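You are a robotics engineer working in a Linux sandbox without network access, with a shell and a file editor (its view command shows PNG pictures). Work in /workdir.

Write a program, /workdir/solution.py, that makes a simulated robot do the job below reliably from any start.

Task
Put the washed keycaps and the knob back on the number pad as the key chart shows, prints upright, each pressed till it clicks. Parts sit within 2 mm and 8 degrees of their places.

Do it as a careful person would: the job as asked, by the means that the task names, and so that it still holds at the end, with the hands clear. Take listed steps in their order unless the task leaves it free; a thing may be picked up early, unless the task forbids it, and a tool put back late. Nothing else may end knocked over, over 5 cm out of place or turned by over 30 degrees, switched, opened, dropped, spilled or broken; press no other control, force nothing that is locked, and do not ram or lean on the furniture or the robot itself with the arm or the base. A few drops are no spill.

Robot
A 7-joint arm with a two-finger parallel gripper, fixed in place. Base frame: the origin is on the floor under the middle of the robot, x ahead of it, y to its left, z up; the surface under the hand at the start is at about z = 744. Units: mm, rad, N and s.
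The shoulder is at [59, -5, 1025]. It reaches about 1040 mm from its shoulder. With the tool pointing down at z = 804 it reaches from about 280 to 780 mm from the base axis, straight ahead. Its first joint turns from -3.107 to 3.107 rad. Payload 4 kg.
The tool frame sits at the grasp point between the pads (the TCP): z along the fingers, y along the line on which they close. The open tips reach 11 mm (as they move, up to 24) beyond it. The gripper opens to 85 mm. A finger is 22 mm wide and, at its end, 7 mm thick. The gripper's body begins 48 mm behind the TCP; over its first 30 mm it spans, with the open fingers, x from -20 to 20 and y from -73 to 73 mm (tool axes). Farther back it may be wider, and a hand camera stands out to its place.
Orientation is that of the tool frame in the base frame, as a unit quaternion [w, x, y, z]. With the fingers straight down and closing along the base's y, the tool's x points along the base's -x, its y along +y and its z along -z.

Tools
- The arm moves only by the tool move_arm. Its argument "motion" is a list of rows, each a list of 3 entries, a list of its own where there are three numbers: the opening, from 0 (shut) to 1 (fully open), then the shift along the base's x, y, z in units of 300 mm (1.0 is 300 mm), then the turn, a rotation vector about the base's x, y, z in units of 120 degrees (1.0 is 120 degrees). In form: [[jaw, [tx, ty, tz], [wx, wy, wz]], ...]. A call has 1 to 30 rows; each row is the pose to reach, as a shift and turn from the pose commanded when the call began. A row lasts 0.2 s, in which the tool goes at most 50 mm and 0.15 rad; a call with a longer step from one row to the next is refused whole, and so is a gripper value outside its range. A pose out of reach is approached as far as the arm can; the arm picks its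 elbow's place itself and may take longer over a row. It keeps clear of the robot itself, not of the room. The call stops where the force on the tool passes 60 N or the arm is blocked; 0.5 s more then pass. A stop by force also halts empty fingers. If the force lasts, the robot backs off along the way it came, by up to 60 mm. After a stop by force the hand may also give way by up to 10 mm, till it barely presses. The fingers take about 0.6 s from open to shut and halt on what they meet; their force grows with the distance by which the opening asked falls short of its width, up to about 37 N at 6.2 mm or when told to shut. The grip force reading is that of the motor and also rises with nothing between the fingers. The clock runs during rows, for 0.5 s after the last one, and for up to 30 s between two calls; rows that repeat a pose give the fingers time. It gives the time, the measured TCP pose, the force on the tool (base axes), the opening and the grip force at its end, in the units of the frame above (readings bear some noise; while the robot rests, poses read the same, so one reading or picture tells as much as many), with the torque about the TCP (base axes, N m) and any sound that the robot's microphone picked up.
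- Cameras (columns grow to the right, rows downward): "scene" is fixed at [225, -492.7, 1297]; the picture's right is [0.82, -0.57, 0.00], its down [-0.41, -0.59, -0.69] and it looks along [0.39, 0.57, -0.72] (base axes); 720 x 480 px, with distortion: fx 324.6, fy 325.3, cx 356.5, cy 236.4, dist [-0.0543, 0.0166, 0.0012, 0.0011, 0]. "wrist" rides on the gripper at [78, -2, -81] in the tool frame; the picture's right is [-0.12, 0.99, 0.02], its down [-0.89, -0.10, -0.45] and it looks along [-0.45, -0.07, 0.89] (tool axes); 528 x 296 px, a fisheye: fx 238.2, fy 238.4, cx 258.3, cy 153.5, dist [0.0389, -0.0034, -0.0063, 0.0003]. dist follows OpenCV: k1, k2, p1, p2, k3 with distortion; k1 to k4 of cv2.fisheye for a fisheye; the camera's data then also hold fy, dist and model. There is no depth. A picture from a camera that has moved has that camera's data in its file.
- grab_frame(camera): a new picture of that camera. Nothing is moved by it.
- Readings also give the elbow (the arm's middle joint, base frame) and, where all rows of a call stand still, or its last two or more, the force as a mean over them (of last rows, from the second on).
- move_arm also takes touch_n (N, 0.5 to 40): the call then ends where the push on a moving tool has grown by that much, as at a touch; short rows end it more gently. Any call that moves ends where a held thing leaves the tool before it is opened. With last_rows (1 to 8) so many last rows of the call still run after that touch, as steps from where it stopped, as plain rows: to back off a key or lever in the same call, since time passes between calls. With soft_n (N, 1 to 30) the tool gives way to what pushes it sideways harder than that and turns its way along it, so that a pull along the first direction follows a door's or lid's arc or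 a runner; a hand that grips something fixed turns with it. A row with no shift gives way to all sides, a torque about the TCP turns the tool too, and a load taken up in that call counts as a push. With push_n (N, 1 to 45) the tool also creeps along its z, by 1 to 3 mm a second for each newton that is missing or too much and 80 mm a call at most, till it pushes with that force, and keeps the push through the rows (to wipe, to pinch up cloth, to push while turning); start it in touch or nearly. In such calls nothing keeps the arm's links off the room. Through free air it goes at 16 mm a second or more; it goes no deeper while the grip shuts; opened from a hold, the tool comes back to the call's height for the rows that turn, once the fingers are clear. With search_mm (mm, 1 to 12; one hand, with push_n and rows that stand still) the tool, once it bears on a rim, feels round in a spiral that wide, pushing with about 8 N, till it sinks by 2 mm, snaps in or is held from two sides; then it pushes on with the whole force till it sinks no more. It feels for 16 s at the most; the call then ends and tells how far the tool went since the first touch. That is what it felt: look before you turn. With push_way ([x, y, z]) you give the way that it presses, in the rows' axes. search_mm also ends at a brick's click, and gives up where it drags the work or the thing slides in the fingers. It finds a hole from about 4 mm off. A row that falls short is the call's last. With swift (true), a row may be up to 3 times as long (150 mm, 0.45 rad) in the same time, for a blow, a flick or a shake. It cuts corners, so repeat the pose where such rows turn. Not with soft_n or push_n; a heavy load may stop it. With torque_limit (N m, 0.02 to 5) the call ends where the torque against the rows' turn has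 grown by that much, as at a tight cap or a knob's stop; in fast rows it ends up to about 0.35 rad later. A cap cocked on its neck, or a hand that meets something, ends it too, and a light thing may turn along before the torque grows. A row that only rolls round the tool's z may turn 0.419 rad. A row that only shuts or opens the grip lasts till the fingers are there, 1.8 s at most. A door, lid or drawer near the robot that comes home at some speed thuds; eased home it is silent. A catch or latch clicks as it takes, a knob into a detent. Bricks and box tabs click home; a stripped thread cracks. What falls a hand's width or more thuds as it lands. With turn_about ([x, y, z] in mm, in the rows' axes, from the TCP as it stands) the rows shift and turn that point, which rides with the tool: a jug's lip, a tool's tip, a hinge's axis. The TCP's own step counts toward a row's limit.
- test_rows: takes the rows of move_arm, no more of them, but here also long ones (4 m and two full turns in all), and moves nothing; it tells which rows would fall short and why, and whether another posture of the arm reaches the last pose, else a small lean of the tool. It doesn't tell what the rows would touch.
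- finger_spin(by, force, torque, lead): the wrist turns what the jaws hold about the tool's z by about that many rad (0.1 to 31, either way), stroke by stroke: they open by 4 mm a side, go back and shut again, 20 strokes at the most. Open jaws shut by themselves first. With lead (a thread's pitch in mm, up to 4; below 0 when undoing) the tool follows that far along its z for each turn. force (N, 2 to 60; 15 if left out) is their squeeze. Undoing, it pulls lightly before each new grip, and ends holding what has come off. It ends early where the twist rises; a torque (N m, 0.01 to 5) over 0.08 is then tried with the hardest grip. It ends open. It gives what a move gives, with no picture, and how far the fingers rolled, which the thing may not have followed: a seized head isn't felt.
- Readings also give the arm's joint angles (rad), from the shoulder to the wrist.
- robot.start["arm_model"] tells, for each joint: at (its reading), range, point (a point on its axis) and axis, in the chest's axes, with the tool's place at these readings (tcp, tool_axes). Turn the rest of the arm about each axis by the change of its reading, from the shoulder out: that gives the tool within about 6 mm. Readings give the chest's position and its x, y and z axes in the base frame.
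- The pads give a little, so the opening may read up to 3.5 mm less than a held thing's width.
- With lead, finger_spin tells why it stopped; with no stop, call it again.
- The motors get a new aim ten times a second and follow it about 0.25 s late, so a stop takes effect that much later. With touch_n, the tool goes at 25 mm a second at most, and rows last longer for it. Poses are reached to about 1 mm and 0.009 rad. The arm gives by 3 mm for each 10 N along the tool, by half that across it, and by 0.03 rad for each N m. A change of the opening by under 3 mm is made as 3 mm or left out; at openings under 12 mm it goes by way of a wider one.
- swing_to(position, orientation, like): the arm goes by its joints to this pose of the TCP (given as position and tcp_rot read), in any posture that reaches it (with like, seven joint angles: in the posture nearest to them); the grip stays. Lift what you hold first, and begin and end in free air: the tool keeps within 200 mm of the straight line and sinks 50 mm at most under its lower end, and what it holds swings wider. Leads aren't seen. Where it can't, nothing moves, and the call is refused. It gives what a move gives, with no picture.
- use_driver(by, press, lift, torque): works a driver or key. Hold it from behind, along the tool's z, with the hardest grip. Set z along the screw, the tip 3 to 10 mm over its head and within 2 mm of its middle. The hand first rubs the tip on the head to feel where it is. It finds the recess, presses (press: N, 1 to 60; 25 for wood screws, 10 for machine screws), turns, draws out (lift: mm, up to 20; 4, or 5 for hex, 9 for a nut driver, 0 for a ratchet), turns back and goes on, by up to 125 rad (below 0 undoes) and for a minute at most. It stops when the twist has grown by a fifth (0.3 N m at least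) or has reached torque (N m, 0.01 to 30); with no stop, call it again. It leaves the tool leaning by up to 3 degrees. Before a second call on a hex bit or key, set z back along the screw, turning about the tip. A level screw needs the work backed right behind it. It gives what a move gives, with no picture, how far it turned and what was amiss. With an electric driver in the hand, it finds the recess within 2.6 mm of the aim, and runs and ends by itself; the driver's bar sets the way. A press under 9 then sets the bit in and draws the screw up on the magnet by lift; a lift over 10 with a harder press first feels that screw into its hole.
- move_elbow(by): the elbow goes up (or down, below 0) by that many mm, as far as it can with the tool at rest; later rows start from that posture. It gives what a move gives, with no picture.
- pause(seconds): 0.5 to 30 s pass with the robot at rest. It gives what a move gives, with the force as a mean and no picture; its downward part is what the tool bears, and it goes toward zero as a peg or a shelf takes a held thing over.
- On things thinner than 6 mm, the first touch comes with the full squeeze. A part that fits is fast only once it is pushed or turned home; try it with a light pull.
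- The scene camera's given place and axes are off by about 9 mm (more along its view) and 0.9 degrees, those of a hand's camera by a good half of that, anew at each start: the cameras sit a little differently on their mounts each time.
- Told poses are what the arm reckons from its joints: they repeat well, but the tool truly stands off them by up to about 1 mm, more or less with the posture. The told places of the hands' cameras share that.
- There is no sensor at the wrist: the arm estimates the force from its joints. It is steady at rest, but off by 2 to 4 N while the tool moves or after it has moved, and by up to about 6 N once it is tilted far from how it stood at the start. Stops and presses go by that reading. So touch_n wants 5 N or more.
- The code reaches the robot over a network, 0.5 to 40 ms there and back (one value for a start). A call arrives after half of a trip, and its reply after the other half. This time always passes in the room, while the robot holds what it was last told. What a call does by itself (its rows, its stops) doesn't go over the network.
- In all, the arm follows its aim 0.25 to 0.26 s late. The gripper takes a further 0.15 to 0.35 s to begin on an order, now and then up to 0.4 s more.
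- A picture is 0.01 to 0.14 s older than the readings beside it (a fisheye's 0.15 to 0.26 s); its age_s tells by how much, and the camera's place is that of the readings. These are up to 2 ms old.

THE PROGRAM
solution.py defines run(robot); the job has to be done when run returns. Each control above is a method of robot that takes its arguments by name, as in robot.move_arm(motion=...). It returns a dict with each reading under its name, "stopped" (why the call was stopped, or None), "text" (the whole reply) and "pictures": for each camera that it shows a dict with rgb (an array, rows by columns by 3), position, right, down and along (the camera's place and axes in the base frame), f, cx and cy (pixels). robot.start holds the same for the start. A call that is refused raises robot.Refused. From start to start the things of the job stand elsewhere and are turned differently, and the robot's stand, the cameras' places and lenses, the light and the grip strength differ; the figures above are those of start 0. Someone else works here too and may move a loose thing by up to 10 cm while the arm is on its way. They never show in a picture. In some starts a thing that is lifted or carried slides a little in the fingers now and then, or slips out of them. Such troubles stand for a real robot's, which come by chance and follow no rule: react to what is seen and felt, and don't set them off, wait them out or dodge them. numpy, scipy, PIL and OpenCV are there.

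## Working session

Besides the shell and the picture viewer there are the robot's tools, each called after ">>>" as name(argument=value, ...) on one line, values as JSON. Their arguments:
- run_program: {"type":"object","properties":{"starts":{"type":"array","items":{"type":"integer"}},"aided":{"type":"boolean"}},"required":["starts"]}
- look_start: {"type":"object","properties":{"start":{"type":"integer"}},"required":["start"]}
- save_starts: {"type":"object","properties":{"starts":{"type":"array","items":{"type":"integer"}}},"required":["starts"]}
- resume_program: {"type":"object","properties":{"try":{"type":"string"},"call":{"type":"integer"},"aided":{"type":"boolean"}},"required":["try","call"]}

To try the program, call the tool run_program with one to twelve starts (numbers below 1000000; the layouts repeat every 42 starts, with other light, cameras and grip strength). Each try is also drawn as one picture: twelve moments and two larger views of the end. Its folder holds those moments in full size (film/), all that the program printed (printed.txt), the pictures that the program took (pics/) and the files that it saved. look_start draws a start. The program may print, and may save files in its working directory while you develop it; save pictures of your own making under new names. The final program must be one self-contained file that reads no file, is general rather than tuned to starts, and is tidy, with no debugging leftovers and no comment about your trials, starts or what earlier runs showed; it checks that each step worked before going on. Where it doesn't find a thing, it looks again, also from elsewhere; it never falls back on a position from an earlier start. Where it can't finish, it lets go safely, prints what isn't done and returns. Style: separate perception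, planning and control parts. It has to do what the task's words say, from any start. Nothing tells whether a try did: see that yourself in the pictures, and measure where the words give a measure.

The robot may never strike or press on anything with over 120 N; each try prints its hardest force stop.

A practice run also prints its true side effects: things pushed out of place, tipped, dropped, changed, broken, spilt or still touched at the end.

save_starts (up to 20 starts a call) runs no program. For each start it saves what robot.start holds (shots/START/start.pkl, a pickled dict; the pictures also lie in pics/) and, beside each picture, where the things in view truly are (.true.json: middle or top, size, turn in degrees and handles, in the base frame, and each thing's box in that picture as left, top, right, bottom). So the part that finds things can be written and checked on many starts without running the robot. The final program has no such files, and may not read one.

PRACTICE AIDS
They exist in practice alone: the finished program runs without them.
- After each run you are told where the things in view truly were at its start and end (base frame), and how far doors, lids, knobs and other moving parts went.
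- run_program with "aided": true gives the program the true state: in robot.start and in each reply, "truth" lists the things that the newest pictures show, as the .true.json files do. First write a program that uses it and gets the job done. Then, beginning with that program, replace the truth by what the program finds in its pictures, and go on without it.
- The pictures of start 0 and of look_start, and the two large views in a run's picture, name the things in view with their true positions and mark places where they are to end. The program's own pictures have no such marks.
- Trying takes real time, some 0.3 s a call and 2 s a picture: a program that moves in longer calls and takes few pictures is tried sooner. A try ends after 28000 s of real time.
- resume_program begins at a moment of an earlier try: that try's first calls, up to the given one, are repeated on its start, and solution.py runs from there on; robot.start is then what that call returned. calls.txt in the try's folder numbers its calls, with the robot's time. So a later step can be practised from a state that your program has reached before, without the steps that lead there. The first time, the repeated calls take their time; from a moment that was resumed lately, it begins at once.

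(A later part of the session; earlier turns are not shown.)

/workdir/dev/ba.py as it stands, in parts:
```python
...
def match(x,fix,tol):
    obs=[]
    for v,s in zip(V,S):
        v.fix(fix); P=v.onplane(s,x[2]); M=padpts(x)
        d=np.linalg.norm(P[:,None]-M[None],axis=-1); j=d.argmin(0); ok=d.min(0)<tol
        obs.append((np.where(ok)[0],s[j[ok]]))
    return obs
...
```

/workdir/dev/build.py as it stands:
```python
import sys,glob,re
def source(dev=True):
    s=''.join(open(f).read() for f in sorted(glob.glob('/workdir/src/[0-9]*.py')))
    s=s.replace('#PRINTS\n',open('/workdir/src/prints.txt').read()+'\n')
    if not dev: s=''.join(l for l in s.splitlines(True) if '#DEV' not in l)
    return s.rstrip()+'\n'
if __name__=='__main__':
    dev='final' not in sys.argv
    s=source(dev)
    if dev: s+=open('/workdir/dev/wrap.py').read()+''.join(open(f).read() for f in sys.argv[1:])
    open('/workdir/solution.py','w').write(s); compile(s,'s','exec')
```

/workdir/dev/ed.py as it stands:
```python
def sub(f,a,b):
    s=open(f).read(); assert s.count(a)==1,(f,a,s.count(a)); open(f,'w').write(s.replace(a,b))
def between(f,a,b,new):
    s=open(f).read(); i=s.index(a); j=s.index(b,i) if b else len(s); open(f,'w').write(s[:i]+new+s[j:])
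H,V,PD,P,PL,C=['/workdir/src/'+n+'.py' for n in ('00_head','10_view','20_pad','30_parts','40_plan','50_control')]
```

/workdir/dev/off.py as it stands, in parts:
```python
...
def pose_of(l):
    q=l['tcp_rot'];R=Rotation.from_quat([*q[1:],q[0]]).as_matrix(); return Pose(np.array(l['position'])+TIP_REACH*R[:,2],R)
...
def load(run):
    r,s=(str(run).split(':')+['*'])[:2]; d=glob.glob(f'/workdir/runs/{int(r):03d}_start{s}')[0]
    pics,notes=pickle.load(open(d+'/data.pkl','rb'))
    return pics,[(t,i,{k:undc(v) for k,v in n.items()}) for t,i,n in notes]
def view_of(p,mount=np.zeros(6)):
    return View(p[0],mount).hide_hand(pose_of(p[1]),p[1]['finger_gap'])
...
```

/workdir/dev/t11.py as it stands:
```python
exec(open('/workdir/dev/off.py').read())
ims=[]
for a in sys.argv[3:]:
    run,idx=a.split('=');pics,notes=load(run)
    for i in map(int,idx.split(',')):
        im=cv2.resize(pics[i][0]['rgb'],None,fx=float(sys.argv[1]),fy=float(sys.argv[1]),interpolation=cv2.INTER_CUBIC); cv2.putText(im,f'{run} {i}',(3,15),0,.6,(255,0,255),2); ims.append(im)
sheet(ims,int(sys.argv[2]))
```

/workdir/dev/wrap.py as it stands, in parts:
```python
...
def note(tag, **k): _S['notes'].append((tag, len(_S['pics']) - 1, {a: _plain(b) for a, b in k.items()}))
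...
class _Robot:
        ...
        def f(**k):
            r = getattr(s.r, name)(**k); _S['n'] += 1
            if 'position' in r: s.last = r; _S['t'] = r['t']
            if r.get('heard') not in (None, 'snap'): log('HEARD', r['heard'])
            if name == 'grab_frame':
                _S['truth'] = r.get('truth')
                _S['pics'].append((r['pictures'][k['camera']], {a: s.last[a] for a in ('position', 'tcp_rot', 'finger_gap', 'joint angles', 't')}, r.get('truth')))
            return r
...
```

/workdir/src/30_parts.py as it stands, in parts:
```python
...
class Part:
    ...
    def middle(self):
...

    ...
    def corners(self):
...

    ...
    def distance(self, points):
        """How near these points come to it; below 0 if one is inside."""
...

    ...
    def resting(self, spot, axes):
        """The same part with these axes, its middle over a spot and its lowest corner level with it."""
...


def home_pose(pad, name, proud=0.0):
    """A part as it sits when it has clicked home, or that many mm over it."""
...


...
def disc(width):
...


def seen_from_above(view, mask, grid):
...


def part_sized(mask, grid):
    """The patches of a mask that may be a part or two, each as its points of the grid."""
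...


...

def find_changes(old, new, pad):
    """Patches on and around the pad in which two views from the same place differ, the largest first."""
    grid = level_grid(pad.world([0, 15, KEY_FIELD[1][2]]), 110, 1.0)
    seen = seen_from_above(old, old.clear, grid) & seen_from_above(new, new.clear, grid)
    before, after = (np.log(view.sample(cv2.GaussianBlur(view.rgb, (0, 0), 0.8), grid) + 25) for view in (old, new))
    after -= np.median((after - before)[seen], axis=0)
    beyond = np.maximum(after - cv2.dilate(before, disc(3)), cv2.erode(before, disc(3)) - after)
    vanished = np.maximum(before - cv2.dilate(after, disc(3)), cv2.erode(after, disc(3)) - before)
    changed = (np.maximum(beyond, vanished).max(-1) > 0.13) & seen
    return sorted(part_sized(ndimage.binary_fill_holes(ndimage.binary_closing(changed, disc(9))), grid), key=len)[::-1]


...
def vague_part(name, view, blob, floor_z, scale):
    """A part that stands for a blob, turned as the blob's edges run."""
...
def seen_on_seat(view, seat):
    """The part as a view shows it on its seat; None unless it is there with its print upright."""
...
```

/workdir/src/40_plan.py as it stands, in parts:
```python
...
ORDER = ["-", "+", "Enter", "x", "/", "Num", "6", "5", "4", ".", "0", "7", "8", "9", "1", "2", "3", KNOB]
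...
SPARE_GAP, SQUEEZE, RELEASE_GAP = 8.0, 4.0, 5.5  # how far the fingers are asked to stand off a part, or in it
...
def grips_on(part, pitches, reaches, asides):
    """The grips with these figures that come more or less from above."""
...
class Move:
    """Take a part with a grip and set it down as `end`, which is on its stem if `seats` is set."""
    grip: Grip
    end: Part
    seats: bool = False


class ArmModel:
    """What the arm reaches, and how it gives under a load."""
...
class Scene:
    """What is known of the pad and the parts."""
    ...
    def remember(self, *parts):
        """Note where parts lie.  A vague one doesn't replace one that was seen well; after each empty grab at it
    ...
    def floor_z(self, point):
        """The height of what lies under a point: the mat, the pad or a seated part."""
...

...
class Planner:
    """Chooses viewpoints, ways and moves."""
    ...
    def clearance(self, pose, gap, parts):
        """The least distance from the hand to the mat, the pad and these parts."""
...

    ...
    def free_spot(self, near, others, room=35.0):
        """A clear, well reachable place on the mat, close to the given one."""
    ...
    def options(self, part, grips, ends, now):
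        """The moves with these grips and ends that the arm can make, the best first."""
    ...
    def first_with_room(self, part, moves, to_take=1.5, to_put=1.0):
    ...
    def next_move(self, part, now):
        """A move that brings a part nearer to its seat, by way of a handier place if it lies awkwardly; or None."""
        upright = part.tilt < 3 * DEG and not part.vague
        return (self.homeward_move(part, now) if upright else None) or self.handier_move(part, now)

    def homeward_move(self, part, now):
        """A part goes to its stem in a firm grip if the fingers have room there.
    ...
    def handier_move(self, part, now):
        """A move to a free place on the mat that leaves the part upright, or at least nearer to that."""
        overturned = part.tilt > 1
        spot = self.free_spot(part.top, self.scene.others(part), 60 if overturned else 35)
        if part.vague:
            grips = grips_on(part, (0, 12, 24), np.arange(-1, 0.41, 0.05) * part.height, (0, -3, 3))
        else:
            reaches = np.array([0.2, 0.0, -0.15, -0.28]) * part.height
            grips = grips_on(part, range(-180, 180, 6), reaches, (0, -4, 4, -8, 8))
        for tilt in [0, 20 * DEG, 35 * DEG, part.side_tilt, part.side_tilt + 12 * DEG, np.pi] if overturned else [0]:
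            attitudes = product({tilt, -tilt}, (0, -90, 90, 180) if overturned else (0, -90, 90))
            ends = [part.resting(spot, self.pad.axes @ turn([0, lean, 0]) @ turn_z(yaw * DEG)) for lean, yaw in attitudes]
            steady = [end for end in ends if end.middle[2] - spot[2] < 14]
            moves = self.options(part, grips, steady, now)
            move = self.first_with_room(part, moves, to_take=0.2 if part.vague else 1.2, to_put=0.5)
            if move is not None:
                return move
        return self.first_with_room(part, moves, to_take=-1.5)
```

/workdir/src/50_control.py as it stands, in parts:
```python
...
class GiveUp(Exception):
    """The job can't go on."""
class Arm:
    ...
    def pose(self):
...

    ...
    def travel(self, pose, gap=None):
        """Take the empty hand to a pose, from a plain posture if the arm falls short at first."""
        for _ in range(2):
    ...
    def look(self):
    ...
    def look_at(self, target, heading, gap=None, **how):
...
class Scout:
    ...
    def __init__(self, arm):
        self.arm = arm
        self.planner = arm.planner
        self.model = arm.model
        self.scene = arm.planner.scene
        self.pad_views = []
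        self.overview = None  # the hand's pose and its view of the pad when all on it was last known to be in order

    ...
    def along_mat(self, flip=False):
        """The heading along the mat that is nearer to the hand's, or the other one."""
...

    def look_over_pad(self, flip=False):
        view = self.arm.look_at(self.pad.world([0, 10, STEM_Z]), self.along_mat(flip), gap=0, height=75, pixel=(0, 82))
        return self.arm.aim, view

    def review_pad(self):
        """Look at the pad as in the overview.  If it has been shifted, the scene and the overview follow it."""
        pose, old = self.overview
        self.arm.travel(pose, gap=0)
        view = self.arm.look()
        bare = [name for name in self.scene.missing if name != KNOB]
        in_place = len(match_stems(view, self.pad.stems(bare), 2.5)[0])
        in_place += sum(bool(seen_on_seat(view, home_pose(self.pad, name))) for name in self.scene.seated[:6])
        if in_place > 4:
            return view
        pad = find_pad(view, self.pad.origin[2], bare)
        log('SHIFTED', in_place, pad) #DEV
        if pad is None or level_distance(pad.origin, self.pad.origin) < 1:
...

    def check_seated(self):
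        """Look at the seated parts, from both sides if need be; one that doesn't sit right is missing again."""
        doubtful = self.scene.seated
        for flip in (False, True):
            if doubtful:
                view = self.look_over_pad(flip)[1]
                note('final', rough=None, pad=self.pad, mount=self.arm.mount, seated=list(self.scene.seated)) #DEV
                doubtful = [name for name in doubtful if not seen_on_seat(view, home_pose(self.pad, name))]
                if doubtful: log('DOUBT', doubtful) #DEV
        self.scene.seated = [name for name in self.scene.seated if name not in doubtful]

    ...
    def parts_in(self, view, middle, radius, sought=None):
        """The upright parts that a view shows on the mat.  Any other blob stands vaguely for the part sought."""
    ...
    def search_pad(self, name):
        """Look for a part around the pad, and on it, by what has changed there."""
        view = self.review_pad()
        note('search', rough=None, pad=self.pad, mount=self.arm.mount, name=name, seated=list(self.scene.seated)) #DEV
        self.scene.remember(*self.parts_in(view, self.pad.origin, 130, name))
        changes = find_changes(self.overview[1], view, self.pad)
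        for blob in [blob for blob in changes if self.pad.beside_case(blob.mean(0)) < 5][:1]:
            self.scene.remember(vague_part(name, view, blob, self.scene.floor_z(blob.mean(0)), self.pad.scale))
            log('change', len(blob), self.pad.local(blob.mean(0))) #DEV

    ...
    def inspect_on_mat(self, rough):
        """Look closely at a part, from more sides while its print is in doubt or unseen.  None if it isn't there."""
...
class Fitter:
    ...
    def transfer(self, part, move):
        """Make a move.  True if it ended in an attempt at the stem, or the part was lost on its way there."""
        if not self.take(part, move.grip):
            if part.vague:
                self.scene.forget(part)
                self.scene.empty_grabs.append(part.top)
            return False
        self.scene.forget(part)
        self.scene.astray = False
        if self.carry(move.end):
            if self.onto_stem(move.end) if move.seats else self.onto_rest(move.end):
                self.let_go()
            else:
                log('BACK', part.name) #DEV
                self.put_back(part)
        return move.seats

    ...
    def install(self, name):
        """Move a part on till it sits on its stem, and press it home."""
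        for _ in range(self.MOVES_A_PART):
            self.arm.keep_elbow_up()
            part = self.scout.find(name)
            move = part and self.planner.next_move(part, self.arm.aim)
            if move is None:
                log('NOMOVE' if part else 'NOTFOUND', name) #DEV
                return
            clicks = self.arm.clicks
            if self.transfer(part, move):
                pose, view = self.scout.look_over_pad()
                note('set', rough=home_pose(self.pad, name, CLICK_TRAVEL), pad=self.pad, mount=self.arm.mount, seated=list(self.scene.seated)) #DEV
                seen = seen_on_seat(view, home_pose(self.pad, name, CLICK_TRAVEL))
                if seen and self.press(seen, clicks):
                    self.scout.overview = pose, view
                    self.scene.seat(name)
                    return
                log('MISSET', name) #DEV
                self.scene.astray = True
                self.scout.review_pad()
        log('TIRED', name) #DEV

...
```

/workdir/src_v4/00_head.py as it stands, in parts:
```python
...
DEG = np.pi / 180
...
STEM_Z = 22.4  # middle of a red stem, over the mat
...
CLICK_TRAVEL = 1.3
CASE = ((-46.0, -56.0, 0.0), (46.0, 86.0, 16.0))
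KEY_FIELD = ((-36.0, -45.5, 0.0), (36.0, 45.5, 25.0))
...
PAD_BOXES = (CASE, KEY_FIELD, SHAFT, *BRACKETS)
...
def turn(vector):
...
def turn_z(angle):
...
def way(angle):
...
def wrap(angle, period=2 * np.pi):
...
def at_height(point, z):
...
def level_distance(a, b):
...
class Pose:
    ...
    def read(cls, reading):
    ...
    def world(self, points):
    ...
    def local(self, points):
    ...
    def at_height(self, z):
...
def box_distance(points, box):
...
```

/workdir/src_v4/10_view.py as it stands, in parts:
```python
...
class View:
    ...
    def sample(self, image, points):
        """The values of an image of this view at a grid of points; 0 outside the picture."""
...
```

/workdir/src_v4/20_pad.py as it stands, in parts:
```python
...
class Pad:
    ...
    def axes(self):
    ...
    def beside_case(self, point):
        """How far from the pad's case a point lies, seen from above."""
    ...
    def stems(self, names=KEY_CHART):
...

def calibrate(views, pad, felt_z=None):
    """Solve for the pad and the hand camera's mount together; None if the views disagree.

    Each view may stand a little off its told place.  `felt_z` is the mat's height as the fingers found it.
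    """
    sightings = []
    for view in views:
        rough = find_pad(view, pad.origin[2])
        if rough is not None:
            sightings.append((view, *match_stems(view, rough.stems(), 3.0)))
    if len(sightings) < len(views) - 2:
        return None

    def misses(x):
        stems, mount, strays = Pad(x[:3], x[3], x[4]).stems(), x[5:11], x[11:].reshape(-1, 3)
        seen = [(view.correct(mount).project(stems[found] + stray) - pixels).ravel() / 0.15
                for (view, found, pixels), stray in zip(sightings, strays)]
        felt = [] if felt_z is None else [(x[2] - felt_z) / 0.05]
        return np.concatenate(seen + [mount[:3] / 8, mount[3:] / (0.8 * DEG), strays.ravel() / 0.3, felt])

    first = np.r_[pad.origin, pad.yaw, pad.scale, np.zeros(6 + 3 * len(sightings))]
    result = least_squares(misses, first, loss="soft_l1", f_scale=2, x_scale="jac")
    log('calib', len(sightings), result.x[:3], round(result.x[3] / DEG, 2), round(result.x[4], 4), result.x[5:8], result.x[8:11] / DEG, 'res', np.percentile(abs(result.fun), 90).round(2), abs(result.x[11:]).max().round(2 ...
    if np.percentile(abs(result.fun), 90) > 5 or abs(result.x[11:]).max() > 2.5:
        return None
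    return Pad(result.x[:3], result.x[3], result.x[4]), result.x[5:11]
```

```bash
cd /workdir && export OMP_NUM_THREADS=1; grep -E "p10[89]\]|p11[0-6]\]|p33[5-9]\]" runs/016_start4/log.txt | grep -v "  set" | cut -c1-160; python3 dev/t11.py 1.0 3 16:4=67,69,71,72,109,113,117,118,119
```

```text
[512 843s p108] inspect 9 9 m0.03 i2.90 moved [-0.3 -0.3  0. ] 0 lead 2.15  
[513 846s p108]   take [ 0.   0.  -7.5] lean 0 roll -102 0.7 [-1.326, 0.82, 0.175, 1.456, -0.169, 0.881, -1.658]
[515 848s p108]   gap 16.5 16.8 17.9
[518 853s p108] DROP 9 [ 51.7 -13.1  69.9]
[534 872s p116] survey 5 lacks ['Num', '9'] vague [array([63.6, 40.7])] unsure [('9', 0.0, 1.0), ('knob', 0.35, 1.0)]
[1137 1808s p336] survey 2 lacks ['Num'] vague [array([62. , 39.7])] unsure [('Num', 0.0, 1.0)]
[1143 1816s p339] resting Num m0.25 i0.02 T[ 0.6 -0.6  0.1] 1 104 99 [60.7 41.5 11. ]
[1143 1816s p339] inspect Num Num m0.25 i0.02 T[ 0.6 -0.6  0.1] 1 104 moved [-1.4 -6.8 -3.6] -1 lead 1.0  99
[1143 1816s p339] NOMOVE Num
```

View /workdir/out/a.png

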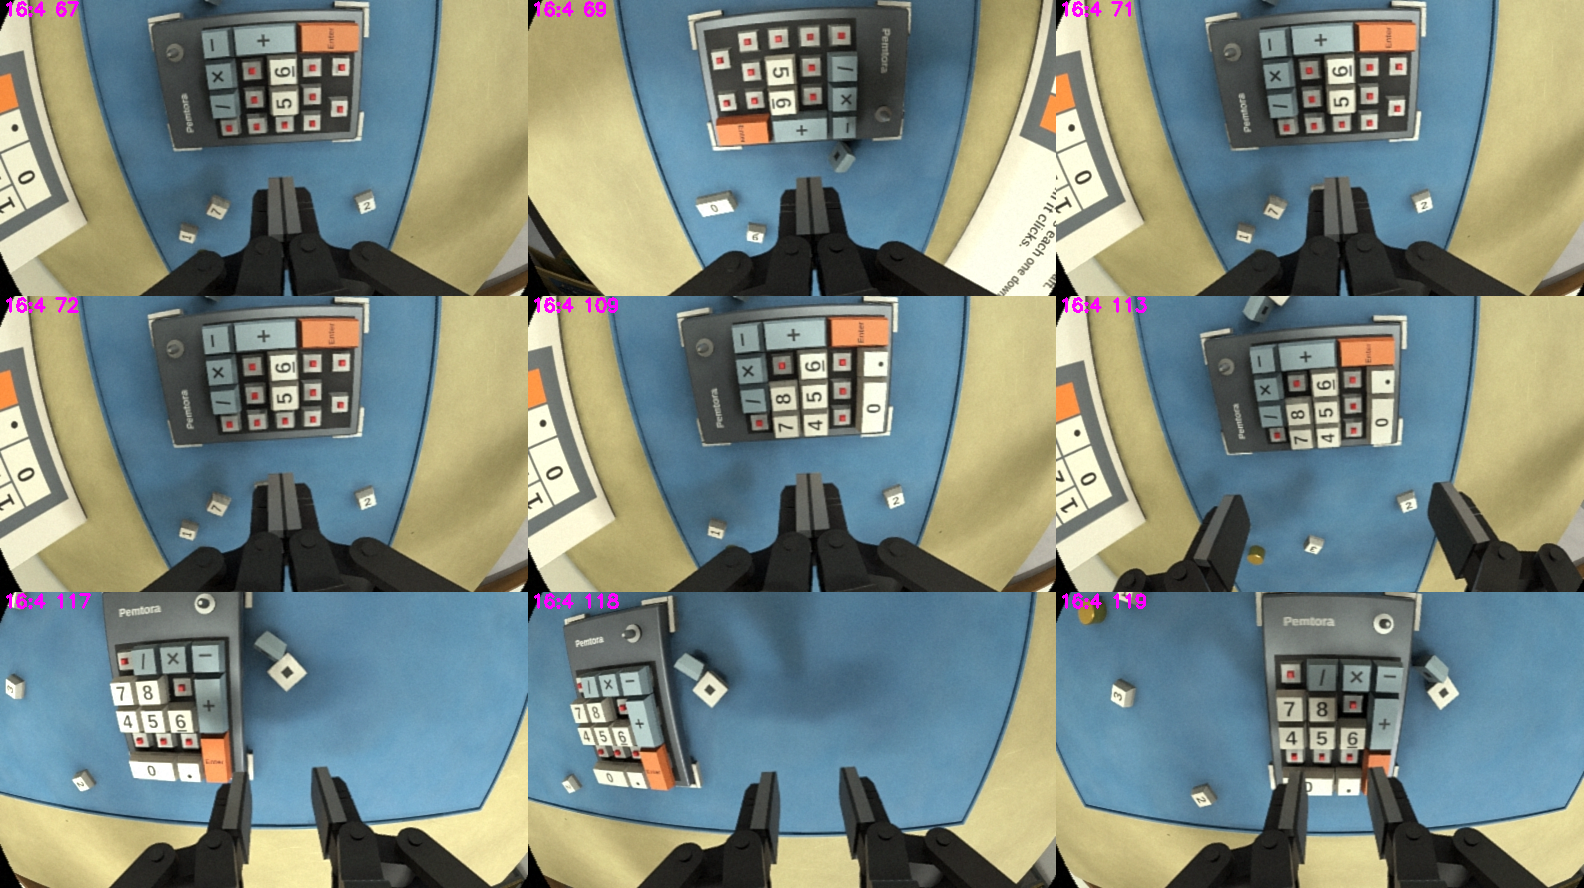

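```bash
cd /workdir && export OMP_NUM_THREADS=1; cat > /tmp/e.py <<'E'
exec(open('/workdir/dev/ed.py').read())
sub(PD,'''def calibrate(views, pad, felt_z=None):''','''def key_level_grid(margin, step):
    """Points level with the switches that cover the pad and a margin around it, in pad axes."""
    x, y = np.meshgrid(*(np.arange(low - margin, high + margin, step) for low, high in np.transpose(CASE)[:2]))
    return np.stack([x, y, np.full_like(x, KEY_FIELD[1][2])], -1)


@dataclass
class PadView:
    """A view of the whole pad, with the hand's pose and where the pad stood."""
    view: View
    hand: Pose
    pad: Pad

    def again(self, view):
        """The same for a later view from that pose, in which the pad may have shifted; None if it doesn't show it."""
        pattern = self.view.sample(self.view.rgb.mean(-1), self.pad.world(key_level_grid(0, 0.5)))
        grey, grid, matches = view.rgb.mean(-1), key_level_grid(20, 0.5), []
        for spin in np.arange(-10, 10.1, 0.5) * DEG:
            pad = replace(self.pad, yaw=self.pad.yaw + spin)
            likenesses = cv2.matchTemplate(view.sample(grey, pad.world(grid)), pattern, cv2.TM_CCOEFF_NORMED)
            _, likeness, _, (column, row) = cv2.minMaxLoc(likenesses)
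            matches.append((likeness, replace(pad, origin=pad.world([column / 2 - 20, row / 2 - 20, 0]))))
        likeness, pad = max(matches, key=lambda match: match[0])
        log('  again', round(likeness, 2), self.pad.local(pad.origin), round((pad.yaw - self.pad.yaw) / DEG, 1)) #DEV
        return PadView(view, self.hand, pad) if likeness > 0.5 else None


def calibrate(views, pad, felt_z=None):''')
between(P,'def find_changes','    after -= np.median','''def find_changes(old, new):
    """Patches on and around the pad in which two of its views from the same place differ, the largest first."""
    grids = [shot.pad.world(key_level_grid(40, 1.0)) for shot in (old, new)]
    views = [old.view, new.view]
    seen = np.all([seen_from_above(view, view.clear, grid) for view, grid in zip(views, grids)], axis=0)
    before, after = (np.log(view.sample(cv2.GaussianBlur(view.rgb, (0, 0), 0.8), grid) + 25)
                     for view, grid in zip(views, grids))
''')
sub(P,'''    return sorted(part_sized(ndimage.binary_fill_holes(ndimage.binary_closing(changed, disc(9))), grid), key=len)[::-1]
''','''    changed = ndimage.binary_fill_holes(ndimage.binary_closing(changed, disc(9)))
    return sorted(part_sized(changed, grids[1]), key=len, reverse=True)
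''')
E
python3 /tmp/e.py; cat > dev/t24.py <<'E'
exec(open('/workdir/dev/off.py').read())
def log(*a): print(*a,end=' ')
for run in sys.argv[1:]:
    pics,notes=load(run); seenit=set()
    for t,i,n in notes:
        if t!='search' or not n['seated']: continue
        o=[x for x in notes if x[0]=='set' and x[1]<i and x[2]['rough'].name==n['seated'][-1]][-1]
        if (o[1],n['name']) in seenit and 'all' not in os.environ: continue
        seenit.add((o[1],n['name']))
        old=PadView(view_of(pics[o[1]],n['mount']),None,o[2]['pad']); t0=time.time()
        print(run,n['name'],o[1],i,end=' '); new=old.again(view_of(pics[i],n['mount']))
        print(new and [(len(b),*new.pad.local(b.mean(0))[:2].round().tolist()) for b in find_changes(old,new)],round(time.time()-t0,1))
E
python3 dev/t24.py 16:4 16:11 16:3 13:9
```

```text
16:4 x 24 28   again 0.99 [0. 0. 0.] 0.0 [] 0.4
16:4 / 37 41   again 0.99 [-0.  -0.5  0. ] 0.0 [(590, 9.0, 103.0)] 0.4
16:4 Num 49 53   again 0.98 [0. 0. 0.] 0.0 [(543, 52.0, 40.0)] 0.4
16:4 5 58 62   again 0.92 [0. 0. 0.] 0.0 [(496, -23.0, -5.0)] 0.4
16:4 4 67 71   again 0.98 [ 1.  -0.5  0. ] 0.0 [] 0.4
16:4 . 85 89   again 0.99 [0. 0. 0.] 0.0 [(1333, -37.0, -73.0)] 0.4
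16:4 9 107 109   again 0.99 [0. 0. 0.] 0.0 [] 0.4
16:4 3 235 237   again 0.99 [0.  0.5 0. ] 0.0 [] 0.4
16:4 knob 247 251   again 0.99 [0. 0. 0.] 0.0 [] 0.4
16:4 Num 260 262   again 0.99 [0. 0. 0.] 0.0 [] 0.4
16:11 + 24 28   again 0.89 [0. 0. 0.] 0.0 [(972, 22.0, 8.0)] 0.4
16:11 x 35 39   again 0.99 [0. 0. 0.] 0.0 [] 0.4
16:11 / 41 45   again 0.99 [0. 0. 0.] 0.0 [] 0.4
16:11 6 57 61   again 0.89 [0. 0. 0.] 0.0 [(569, -1.0, -8.0)] 0.4
16:11 4 71 75   again 0.92 [0. 0. 0.] 0.0 [(548, -4.0, -34.0)] 0.4
16:11 . 83 87   again 0.92 [0. 0. 0.] 0.0 [(569, -31.0, -23.0)] 0.4
16:11 0 94 98   again 0.99 [0. 0. 0.] 0.0 [(792, 67.0, -24.0)] 0.4
16:3 + 20 24   again 0.99 [ 0.5 -0.   0. ] 0.0 [(670, 69.0, -34.0), (203, 62.0, 25.0)] 0.3
16:3 / 65 69   again 0.96 [-0.5  0.   0. ] 0.0 [(562, 25.0, 28.0)] 0.3
16:3 Num 71 76   again 0.99 [0. 0. 0.] 0.0 [] 0.3
16:3 4 93 97   again 0.99 [0. 0. 0.] 0.0 [(598, 61.0, -19.0)] 0.3
16:3 9 112 114   again 0.99 [ 0.5 -0.   0. ] 0.0 [] 0.3
16:3 2 133 135   again 0.99 [0. 0. 0.] 0.0 [] 0.3
16:3 knob 157 161   again 0.99 [0.  0.5 0. ] 0.0 [(562, -28.0, 71.0)] 0.3
13:9 + 25 30   again 0.88 [0. 0. 0.] 0.0 [(1002, 15.0, 10.0)] 0.3
13:9 Num 48 54   again 0.99 [0. 0. 0.] 0.0 [(413, -54.0, 46.0)] 0.3
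13:9 5 103 108   again 0.99 [0. 0. 0.] 0.0 [(552, 68.0, -23.0)] 0.3
13:9 8 125 127   again 1.0 [ 1. -0.  0.] 0.0 [(380, -53.0, 16.0)] 0.3
13:9 9 125 269   again 1.0 [0. 0. 0.] 0.0 [(407, -53.0, 16.0), (129, 77.0, 0.0)] 0.3
13:9 knob 291 294   again 1.0 [0. 0. 0.] 0.0 [] 0.3
```

```bash
cd /workdir && export OMP_NUM_THREADS=1; cat > /tmp/e.py <<'E'
exec(open('/workdir/dev/ed.py').read())
between(C,'    def look_over_pad','    def check_seated','''    def look_over_pad(self, flip=False):
        view = self.arm.look_at(self.pad.world([0, 10, STEM_Z]), self.along_mat(flip), gap=0, height=75, pixel=(0, 82))
        return PadView(view, self.arm.aim, self.pad)

    def review_pad(self):
        """Look at the pad as in the overview, and follow it if it has been shifted."""
        self.arm.travel(self.overview.hand, gap=0)
        now = self.overview.again(self.arm.look())
        if now is None:
            raise GiveUp("the number pad isn't where it was")
        if abs(now.pad.stems() - self.pad.stems()).max() > 1.4:
            log('SHIFTED', now.pad) #DEV
            self.scene.pad = now.pad
        return now

''')
sub(C,'view = self.look_over_pad(flip)[1]','view = self.look_over_pad(flip).view')
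sub(C,"self.overview = None  # the hand's pose and its view of the pad when all on it was last known to be in order","self.overview = None  # the pad as it looked when all on it was last known to be in order")
between(C,'''        view = self.review_pad()
        note('search\'''',"            log('change'",'''        now = self.review_pad()
        note('search', rough=None, pad=self.pad, mount=self.arm.mount, name=name, seated=list(self.scene.seated)) #DEV
        self.scene.remember(*self.parts_in(now.view, self.pad.origin, 130, name))
        changes = find_changes(self.overview, now)
        for blob in [blob for blob in changes if self.pad.beside_case(blob.mean(0)) < 5][:1]:
            self.scene.remember(vague_part(name, now.view, blob, self.scene.floor_z(blob.mean(0)), self.pad.scale))
''')
sub(C,'pose, view = self.scout.look_over_pad()','overview = self.scout.look_over_pad()')
sub(C,'seen = seen_on_seat(view, home_pose(self.pad, name, CLICK_TRAVEL))','seen = seen_on_seat(overview.view, home_pose(self.pad, name, CLICK_TRAVEL))')
sub(C,'self.scout.overview = pose, view','self.scout.overview = overview')
# moves carry their start
sub(PL,'''    """Take a part with a grip and set it down as `end`, which is on its stem if `seats` is set."""
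    grip: Grip
''','''    """Take a part with a grip and set it down as `end`, which is on its stem if `seats` is set."""
    part: Part
    grip: Grip
''')
sub(PL,'Move(grip, end)','Move(part, grip, end)')
between(PL,'    def others(self, part):','    def remember','''    def loose_beside(self, part):
        return [other for other in self.loose if part.distance(other.middle[None]) > 3]

    def others(self, part):
        return self.loose_beside(part) + [home_pose(self.pad, name) for name in self.seated]

    def forget(self, part):
        self.loose = self.loose_beside(part)

''')
between(PL,'    def first_with_room','    def homeward_move','''    def first_with_room(self, moves, to_take=1.5, to_put=1.0):
        """The first of these moves of a part that leaves the hand so many mm of room at both ends; or None."""
        others = self.scene.others(moves[0].part) if moves else []
        for move in moves:
            grip = move.grip
            if (self.clearance(grip.pose(move.end), grip.width + RELEASE_GAP, others) > to_put
                    and self.clearance(grip.pose(move.part), grip.opening, others) > to_take):
                return move
        return None

    def next_move(self, part, now):
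        """A move that brings a part nearer to its seat, by way of a handier place if it lies awkwardly; or None."""
        if part.vague:
            return self.freeing_move(part, now)
        homeward = self.homeward_move(part, now) if part.tilt < 3 * DEG else None
        return homeward or self.handier_move(part, now) or self.freeing_move(part, now)

''')
s=open(PL).read().replace('first_with_room(part, ','first_with_room('); open(PL,'w').write(s)
between(PL,'    def handier_move','','''    def handier_move(self, part, now):
        """A move to a free place on the mat that leaves the part upright, or at least nearer to that."""
        overturned = part.tilt > 1
        spot = self.free_spot(part.top, self.scene.others(part), 60 if overturned else 35)
        reaches = np.array([0.2, 0.0, -0.15, -0.28]) * part.height
        grips = grips_on(part, range(-180, 180, 6), reaches, (0, -4, 4, -8, 8))
        for tilt in [0, 20 * DEG, 35 * DEG, part.side_tilt, part.side_tilt + 12 * DEG, np.pi] if overturned else [0]:
            attitudes = product({tilt, -tilt}, (0, -90, 90, 180) if overturned else (0, -90, 90))
            ends = [part.resting(spot, self.pad.axes @ turn([0, lean, 0]) @ turn_z(yaw * DEG))
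                    for lean, yaw in attitudes]
            steady = [end for end in ends if end.middle[2] - spot[2] < 14]
            move = self.first_with_room(self.options(part, grips, steady, now), to_take=1.2, to_put=0.5)
            if move is not None:
                return move
        return None

    def freeing_move(self, part, now):
        """A move from a tight or unclear place to the free mat, in whatever hold the fingers get from above.
        They close square to the part, or square to the pad if they can go much deeper that way."""
        spot = self.free_spot(part.top, self.scene.others(part), 50)
        moves = []
        for yaw, bonus in ((part.edge_yaw, 0.3), (self.pad.yaw, 0.0)):
            lump = replace(part, vague=True).resting(at_height(part.middle, part.corners()[:, 2].min()), turn_z(yaw))
            grips = grips_on(lump, (0, 12, 24), np.arange(-1, 0.41, 0.05) * part.height, (0, -3, 3, -6, 6))
            ends = [lump.resting(spot, self.pad.axes @ turn_z(spin * DEG)) for spin in (0, -90, 90)]
            move = self.first_with_room(self.options(lump, grips, ends, now), to_take=0.2, to_put=0.5)
            moves.append((move.grip.cover + bonus if move else -1, move))
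        return max(moves, key=lambda option: option[0])[1]


''')
sub(P,'''    @property
    def tilt(self):''','''    @property
    def edge_yaw(self):
        """Its yaw by the more level of its edges, however it lies."""
        level = abs(self.axes[2, :2]).argmin()
        return float(np.arctan2(self.axes[1, level], self.axes[0, level]) - level * np.pi / 2)

    @property
    def tilt(self):''')
sub(C,'''    def transfer(self, part, move):
        """Make a move.  True if it ended in an attempt at the stem, or the part was lost on its way there."""
''','''    def transfer(self, move):
        """Make a move.  True if it ended in an attempt at the stem, or the part was lost on its way there."""
        part = move.part
''')
sub(C,'if self.transfer(part, move):','if self.transfer(move):')
E
python3 /tmp/e.py; cat dev/t21.py; cat dev/t19.py
```

```text
exec(open('/workdir/dev/off.py').read())
for d in sorted(glob.glob('runs/014_*')):
    run=d[6:8]+':'+d[14:]; pics,notes=load(run)
    t,i,n=[x for x in notes if x[0]=='inspect'][-1]
    st=pickle.load(open(f'shots/{int(d[14:])%42}/start.pkl','rb'))
    sc=Scene(); sc.pad=pad=n['pad']; sc.seated=n['seated']; pl=Planner(sc,ArmModel(st),None)
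    mv=pl.homeward_move(n['rough'],pose_of(pics[i][1])); put=mv.grip.pose(mv.end)
    print(run,round(pad.scale,3),'heading',round(wrap(put.heading-pad.yaw)/DEG),'lean',round(np.linalg.norm(put.lean)/DEG),'clear %.1f'%pl.clearance(put,mv.grip.width+RELEASE_GAP,sc.others(None)))
# replay the 3-view inspections of a run with the present perception
exec(open('/workdir/dev/off.py').read())
import itertools
cur={}
def show(p):
    s=f'{p.name} m{p.misfit:.2f} i{p.ink:.2f} tilt {p.tilt/DEG:.0f}'
    return s
def log(*a): pass
class FS(Scout):
    def __init__(s,n,views): s.scene=Scene(); s.scene.pad=n['pad']; s.scene.seated=n.get('seated',[]); s.v=views; s.arm=type('A',(),dict(mount=0))
    def close_views(s,r): return iter(s.v)
ims=[]
for run in sys.argv[2:]:
    pics,notes=load(run); done=[]
    for k,g in itertools.groupby([x for x in notes if x[0]=='inspect'],key=lambda x:tuple(x[2]['rough'].top)):
        g=list(g); n=g[0][2]; r=n['rough']
        if len(g)<3 or n['pad'].local(r.middle)[2]>16 or any(level_distance(r.top,d)<8 for d in done): continue
        done.append(r.top)
        views=[view_of(pics[i],n['mount']) for _,i,_ in g]; t0=time.time()
        p=FS(n,views).inspect_on_mat(r)
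        T=[t for t in pics[g[0][1]][2] or [] if level_distance(t['centre'],r.middle)<14]
        txt=f"{run} {g[0][1]} {r.name} -> "+(show(p)+' vague'*p.vague if p else 'None')
        print(txt,'| truth',[t['tilt'] for t in T],n['pad'].local(r.middle).round(),round(time.time()-t0,1))
        if p is not None and (p.name==KNOB or p.vague) or p is None and T: ims.append(crop(views[0],r.middle,36,3,[(p,(0,255,0))],f"{run} {g[0][1]}"))
sheet(ims,8,sys.argv[1])
```

```bash
cd /workdir && export OMP_NUM_THREADS=1; cat > dev/t25.py <<'E'
exec(open('/workdir/dev/off.py').read())
def log(*a): pass
rng=np.random.default_rng(int(sys.argv[1]))
for run in sys.argv[2:]:
    pics,notes=load(run); s=int(run.split(':')[1])
    st=pickle.load(open(f'shots/{s%42}/start.pkl','rb'))
    ins=[x for x in notes if x[0]=='inspect']; first={}
    for t,i,n in ins: first.setdefault(n['rough'].name,n['rough'])
    pad=ins[0][2]['pad']
    for k in range(12):
        j=rng.integers(0,18); name=ORDER[j]
        sc=Scene(); sc.pad=pad; sc.seated=ORDER[:j]; sc.loose=[first[n] for n in ORDER[j+1:] if n in first]; sc.astray=True
        pl=Planner(sc,ArmModel(st),None); h=home_pose(pad,name)
        lean=[(0,0,0),(np.pi,0,0),(h.side_tilt,0,0) if name=='0' else (0,h.side_tilt,0)][k%3]
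        while True:
            loc=np.array([rng.uniform(-95,95),rng.uniform(-85,115),0])
            p=h.resting(pad.world(loc),turn_z(rng.uniform(0,7))@turn(lean))
            if min(box_distance(pad.local(np.vstack([p.corners(),p.middle])),b) for b in PAD_BOXES)>0 and all(o.distance(p.corners())>3 for o in sc.loose): break
        sc.loose.insert(0,p); t0=time.time()
        m=pl.next_move(p,pose_of(pics[ins[0][1]][1]))
        print(run,name,'tilt',round(p.tilt/DEG),'gap %.0f'%min(box_distance(pad.local(p.corners()),b) for b in PAD_BOXES),'yaw',round(wrap(p.edge_yaw-pad.yaw,np.pi/2)/DEG),'->',m and ('FREE' if m.part.vague else 'seat' if m.seats else 'handy',round(m.end.tilt/DEG),round(float(m.grip.cover),2),round(wrap(m.part.edge_yaw-p.edge_yaw,np.pi)/DEG)),'%.1fs'%(time.time()-t0))
E
python3 dev/t25.py 0 16:11 16:4 > /tmp/a & python3 dev/t25.py 1 16:9 16:7 > /tmp/b; wait; cat /tmp/a /tmp/b
```

```text
16:11 2 tilt 0 gap 5 yaw 3 -> ('handy', 0, 0.7, 0) 0.1s
16:11 7 tilt 180 gap 3 yaw -30 -> ('handy', 111, 0.31, 0) 2.1s
16:11 knob tilt 93 gap 4 yaw -36 -> ('FREE', 0, 0.73, 0) 10.2s
16:11 9 tilt 0 gap 32 yaw 10 -> ('handy', 0, 0.7, 0) 0.1s
16:11 9 tilt 180 gap 14 yaw -14 -> ('handy', 99, 0.34, 0) 1.2s
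16:11 9 tilt 99 gap 35 yaw -13 -> ('handy', 20, 0.51, 0) 0.2s
16:11 2 tilt 0 gap 13 yaw -40 -> ('handy', 0, 0.69, 0) 0.1s
16:11 8 tilt 180 gap 3 yaw 2 -> ('handy', 180, 0.62, 0) 3.8s
16:11 1 tilt 99 gap 27 yaw -33 -> ('handy', 20, 0.51, 0) 0.3s
16:11 2 tilt 0 gap 28 yaw -14 -> ('handy', 0, 0.7, 0) 0.1s
16:11 knob tilt 180 gap 3 yaw -37 -> ('handy', 93, 0.23, 0) 1.6s
16:11 + tilt 99 gap 10 yaw 8 -> ('FREE', 0, 0.92, 0) 4.9s
16:4 5 tilt 0 gap 29 yaw -22 -> ('seat', 0, 0.61, 0) 0.1s
16:4 5 tilt 180 gap 15 yaw 8 -> ('handy', 99, 0.24, 0) 0.6s
16:4 - tilt 99 gap 1 yaw 34 -> ('handy', 99, 0.23, 0) 2.8s
16:4 4 tilt 0 gap 28 yaw 21 -> ('seat', 0, 0.61, 0) 0.1s
16:4 1 tilt 180 gap 11 yaw -15 -> ('handy', 99, 0.23, 0) 1.0s
16:4 knob tilt 93 gap 5 yaw -9 -> ('FREE', 0, 0.79, 0) 12.2s
16:4 3 tilt 0 gap 19 yaw 24 -> ('handy', 0, 0.7, 0) 0.1s
16:4 1 tilt 180 gap 6 yaw 4 -> ('handy', 180, 0.45, 0) 5.6s
16:4 1 tilt 99 gap 11 yaw 6 -> ('handy', 35, 0.51, 0) 0.4s
16:4 9 tilt 0 gap 30 yaw 13 -> ('handy', 0, 0.7, 0) 0.1s
16:4 3 tilt 180 gap 20 yaw 15 -> ('handy', 99, 0.22, 0) 0.8s
16:4 3 tilt 99 gap 13 yaw 38 -> ('handy', 35, 0.51, 0) 1.5s
16:9 4 tilt 0 gap 24 yaw 7 -> ('seat', 0, 0.61, 0) 0.1s
16:9 . tilt 180 gap 12 yaw -22 -> ('handy', 99, 0.24, 0) 1.5s
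16:9 . tilt 99 gap 34 yaw 7 -> ('handy', 99, 0.63, 0) 0.3s
16:9 / tilt 0 gap 31 yaw 33 -> ('seat', 0, 0.61, 0) 0.1s
16:9 5 tilt 180 gap 31 yaw -10 -> ('handy', 99, 0.23, 0) 1.3s
16:9 7 tilt 99 gap 27 yaw -32 -> ('handy', 99, 0.47, 0) 0.7s
16:9 x tilt 0 gap 2 yaw 32 -> ('FREE', 0, 0.83, -32) 9.0s
16:9 0 tilt 180 gap 6 yaw 6 -> ('handy', 180, 0.73, 0) 3.5s
16:9 3 tilt 99 gap 6 yaw -43 -> ('handy', 99, 0.32, 0) 0.6s
16:9 - tilt 0 gap 11 yaw -14 -> ('seat', 0, 0.61, 0) 0.1s
16:9 4 tilt 180 gap 1 yaw -19 -> ('handy', 99, 0.23, 0) 0.6s
16:9 3 tilt 99 gap 9 yaw -43 -> ('handy', 35, 0.35, 0) 0.8s
16:7 4 tilt 0 gap 4 yaw 15 -> ('handy', 0, 0.63, 0) 1.0s
16:7 Enter tilt 180 gap 6 yaw 2 -> ('handy', 180, 0.72, 0) 3.1s
16:7 4 tilt 99 gap 11 yaw -36 -> ('handy', 99, 0.41, 0) 0.5s
16:7 7 tilt 0 gap 19 yaw 34 -> ('handy', 0, 0.7, 0) 0.1s
16:7 0 tilt 180 gap 2 yaw 37 -> ('handy', 99, 0.23, 0) 1.2s
16:7 + tilt 99 gap 2 yaw 16 -> ('handy', 20, 0.31, 0) 0.6s
16:7 + tilt 0 gap 0 yaw -6 -> ('seat', 0, 0.46, 0) 0.1s
16:7 2 tilt 180 gap 3 yaw 4 -> ('handy', 111, 0.12, 0) 3.5s
16:7 - tilt 99 gap 35 yaw 43 -> ('handy', 35, 0.32, 0) 0.5s
16:7 knob tilt 0 gap 13 yaw 28 -> ('seat', 0, 0.7, 0) 0.2s
16:7 / tilt 180 gap 7 yaw -32 -> ('handy', 111, 0.22, 0) 5.0s
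16:7 2 tilt 99 gap 13 yaw -16 -> ('handy', 20, 0.4, 0) 0.5s
```

```bash
cd /workdir && export OMP_NUM_THREADS=1; cat > dev/t26.py <<'E'
exec(open('/workdir/dev/off.py').read())
def log(*a): pass
def show(p): return ''
class FS(Scout):
    def __init__(s,n,views): s.scene=Scene(); s.scene.pad=n['pad']; s.scene.seated=n.get('seated',[]); s.v=views; s.arm=type('A',(),dict(mount=0))
    def close_views(s,r): return iter(s.v)
for a in sys.argv[1:]:
    run,last=a.split('='); last=int(last)
    pics,notes=load(run); s=int(run.split(':')[1])
    st=pickle.load(open(f'shots/{s%42}/start.pkl','rb'))
    ins=[x for x in notes if x[0]=='inspect']; first={}
    for t,i,n in ins:
        if i>last: first.setdefault(n['rough'].name,n['rough'])
    n=[x for x in ins if x[1]==last][0][2]; f=FS(n,[view_of(pics[i],n['mount']) for i in range(last-2,last+1)])
    p=f.inspect_on_mat(n['rough']); sc=f.scene; sc.loose=[p]+[q for q in first.values() if q.name!=p.name]; sc.astray=True; pad=sc.pad
    pl=Planner(sc,ArmModel(st),None); m=pl.next_move(p,pose_of(pics[last][1]))
    print(run,p.name,'tilt',round(p.tilt/DEG),'near',sorted((round(level_distance(q.top,p.middle)),q.name) for q in sc.loose[1:])[:2],'gap %.0f'%min(box_distance(pad.local(p.corners()),b) for b in PAD_BOXES),'yaw',round(wrap(p.edge_yaw-pad.yaw,np.pi/2)/DEG),'->',m and ('FREE' if m.part.vague else 'seat' if m.seats else 'handy',round(m.end.tilt/DEG),round(float(m.grip.cover),2),round(wrap(m.part.edge_yaw-p.edge_yaw,np.pi)/DEG)))
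E
python3 dev/t26.py 16:11=55 16:9=32 16:4=56; python3 dev/build.py dev/hook_drop.py
```

```text
16:11 / tilt 99 near [(22, 'Num'), (85, '0')] gap 32 yaw -13 -> ('FREE', 0, 0.87, 0)
16:9 - tilt 99 near [(32, '8'), (92, '2')] gap 3 yaw 7 -> ('FREE', 0, 0.87, 0)
16:4 Num tilt 99 near [(98, '5'), (116, '9')] gap 7 yaw -32 -> ('FREE', 0, 0.7, 0)
```

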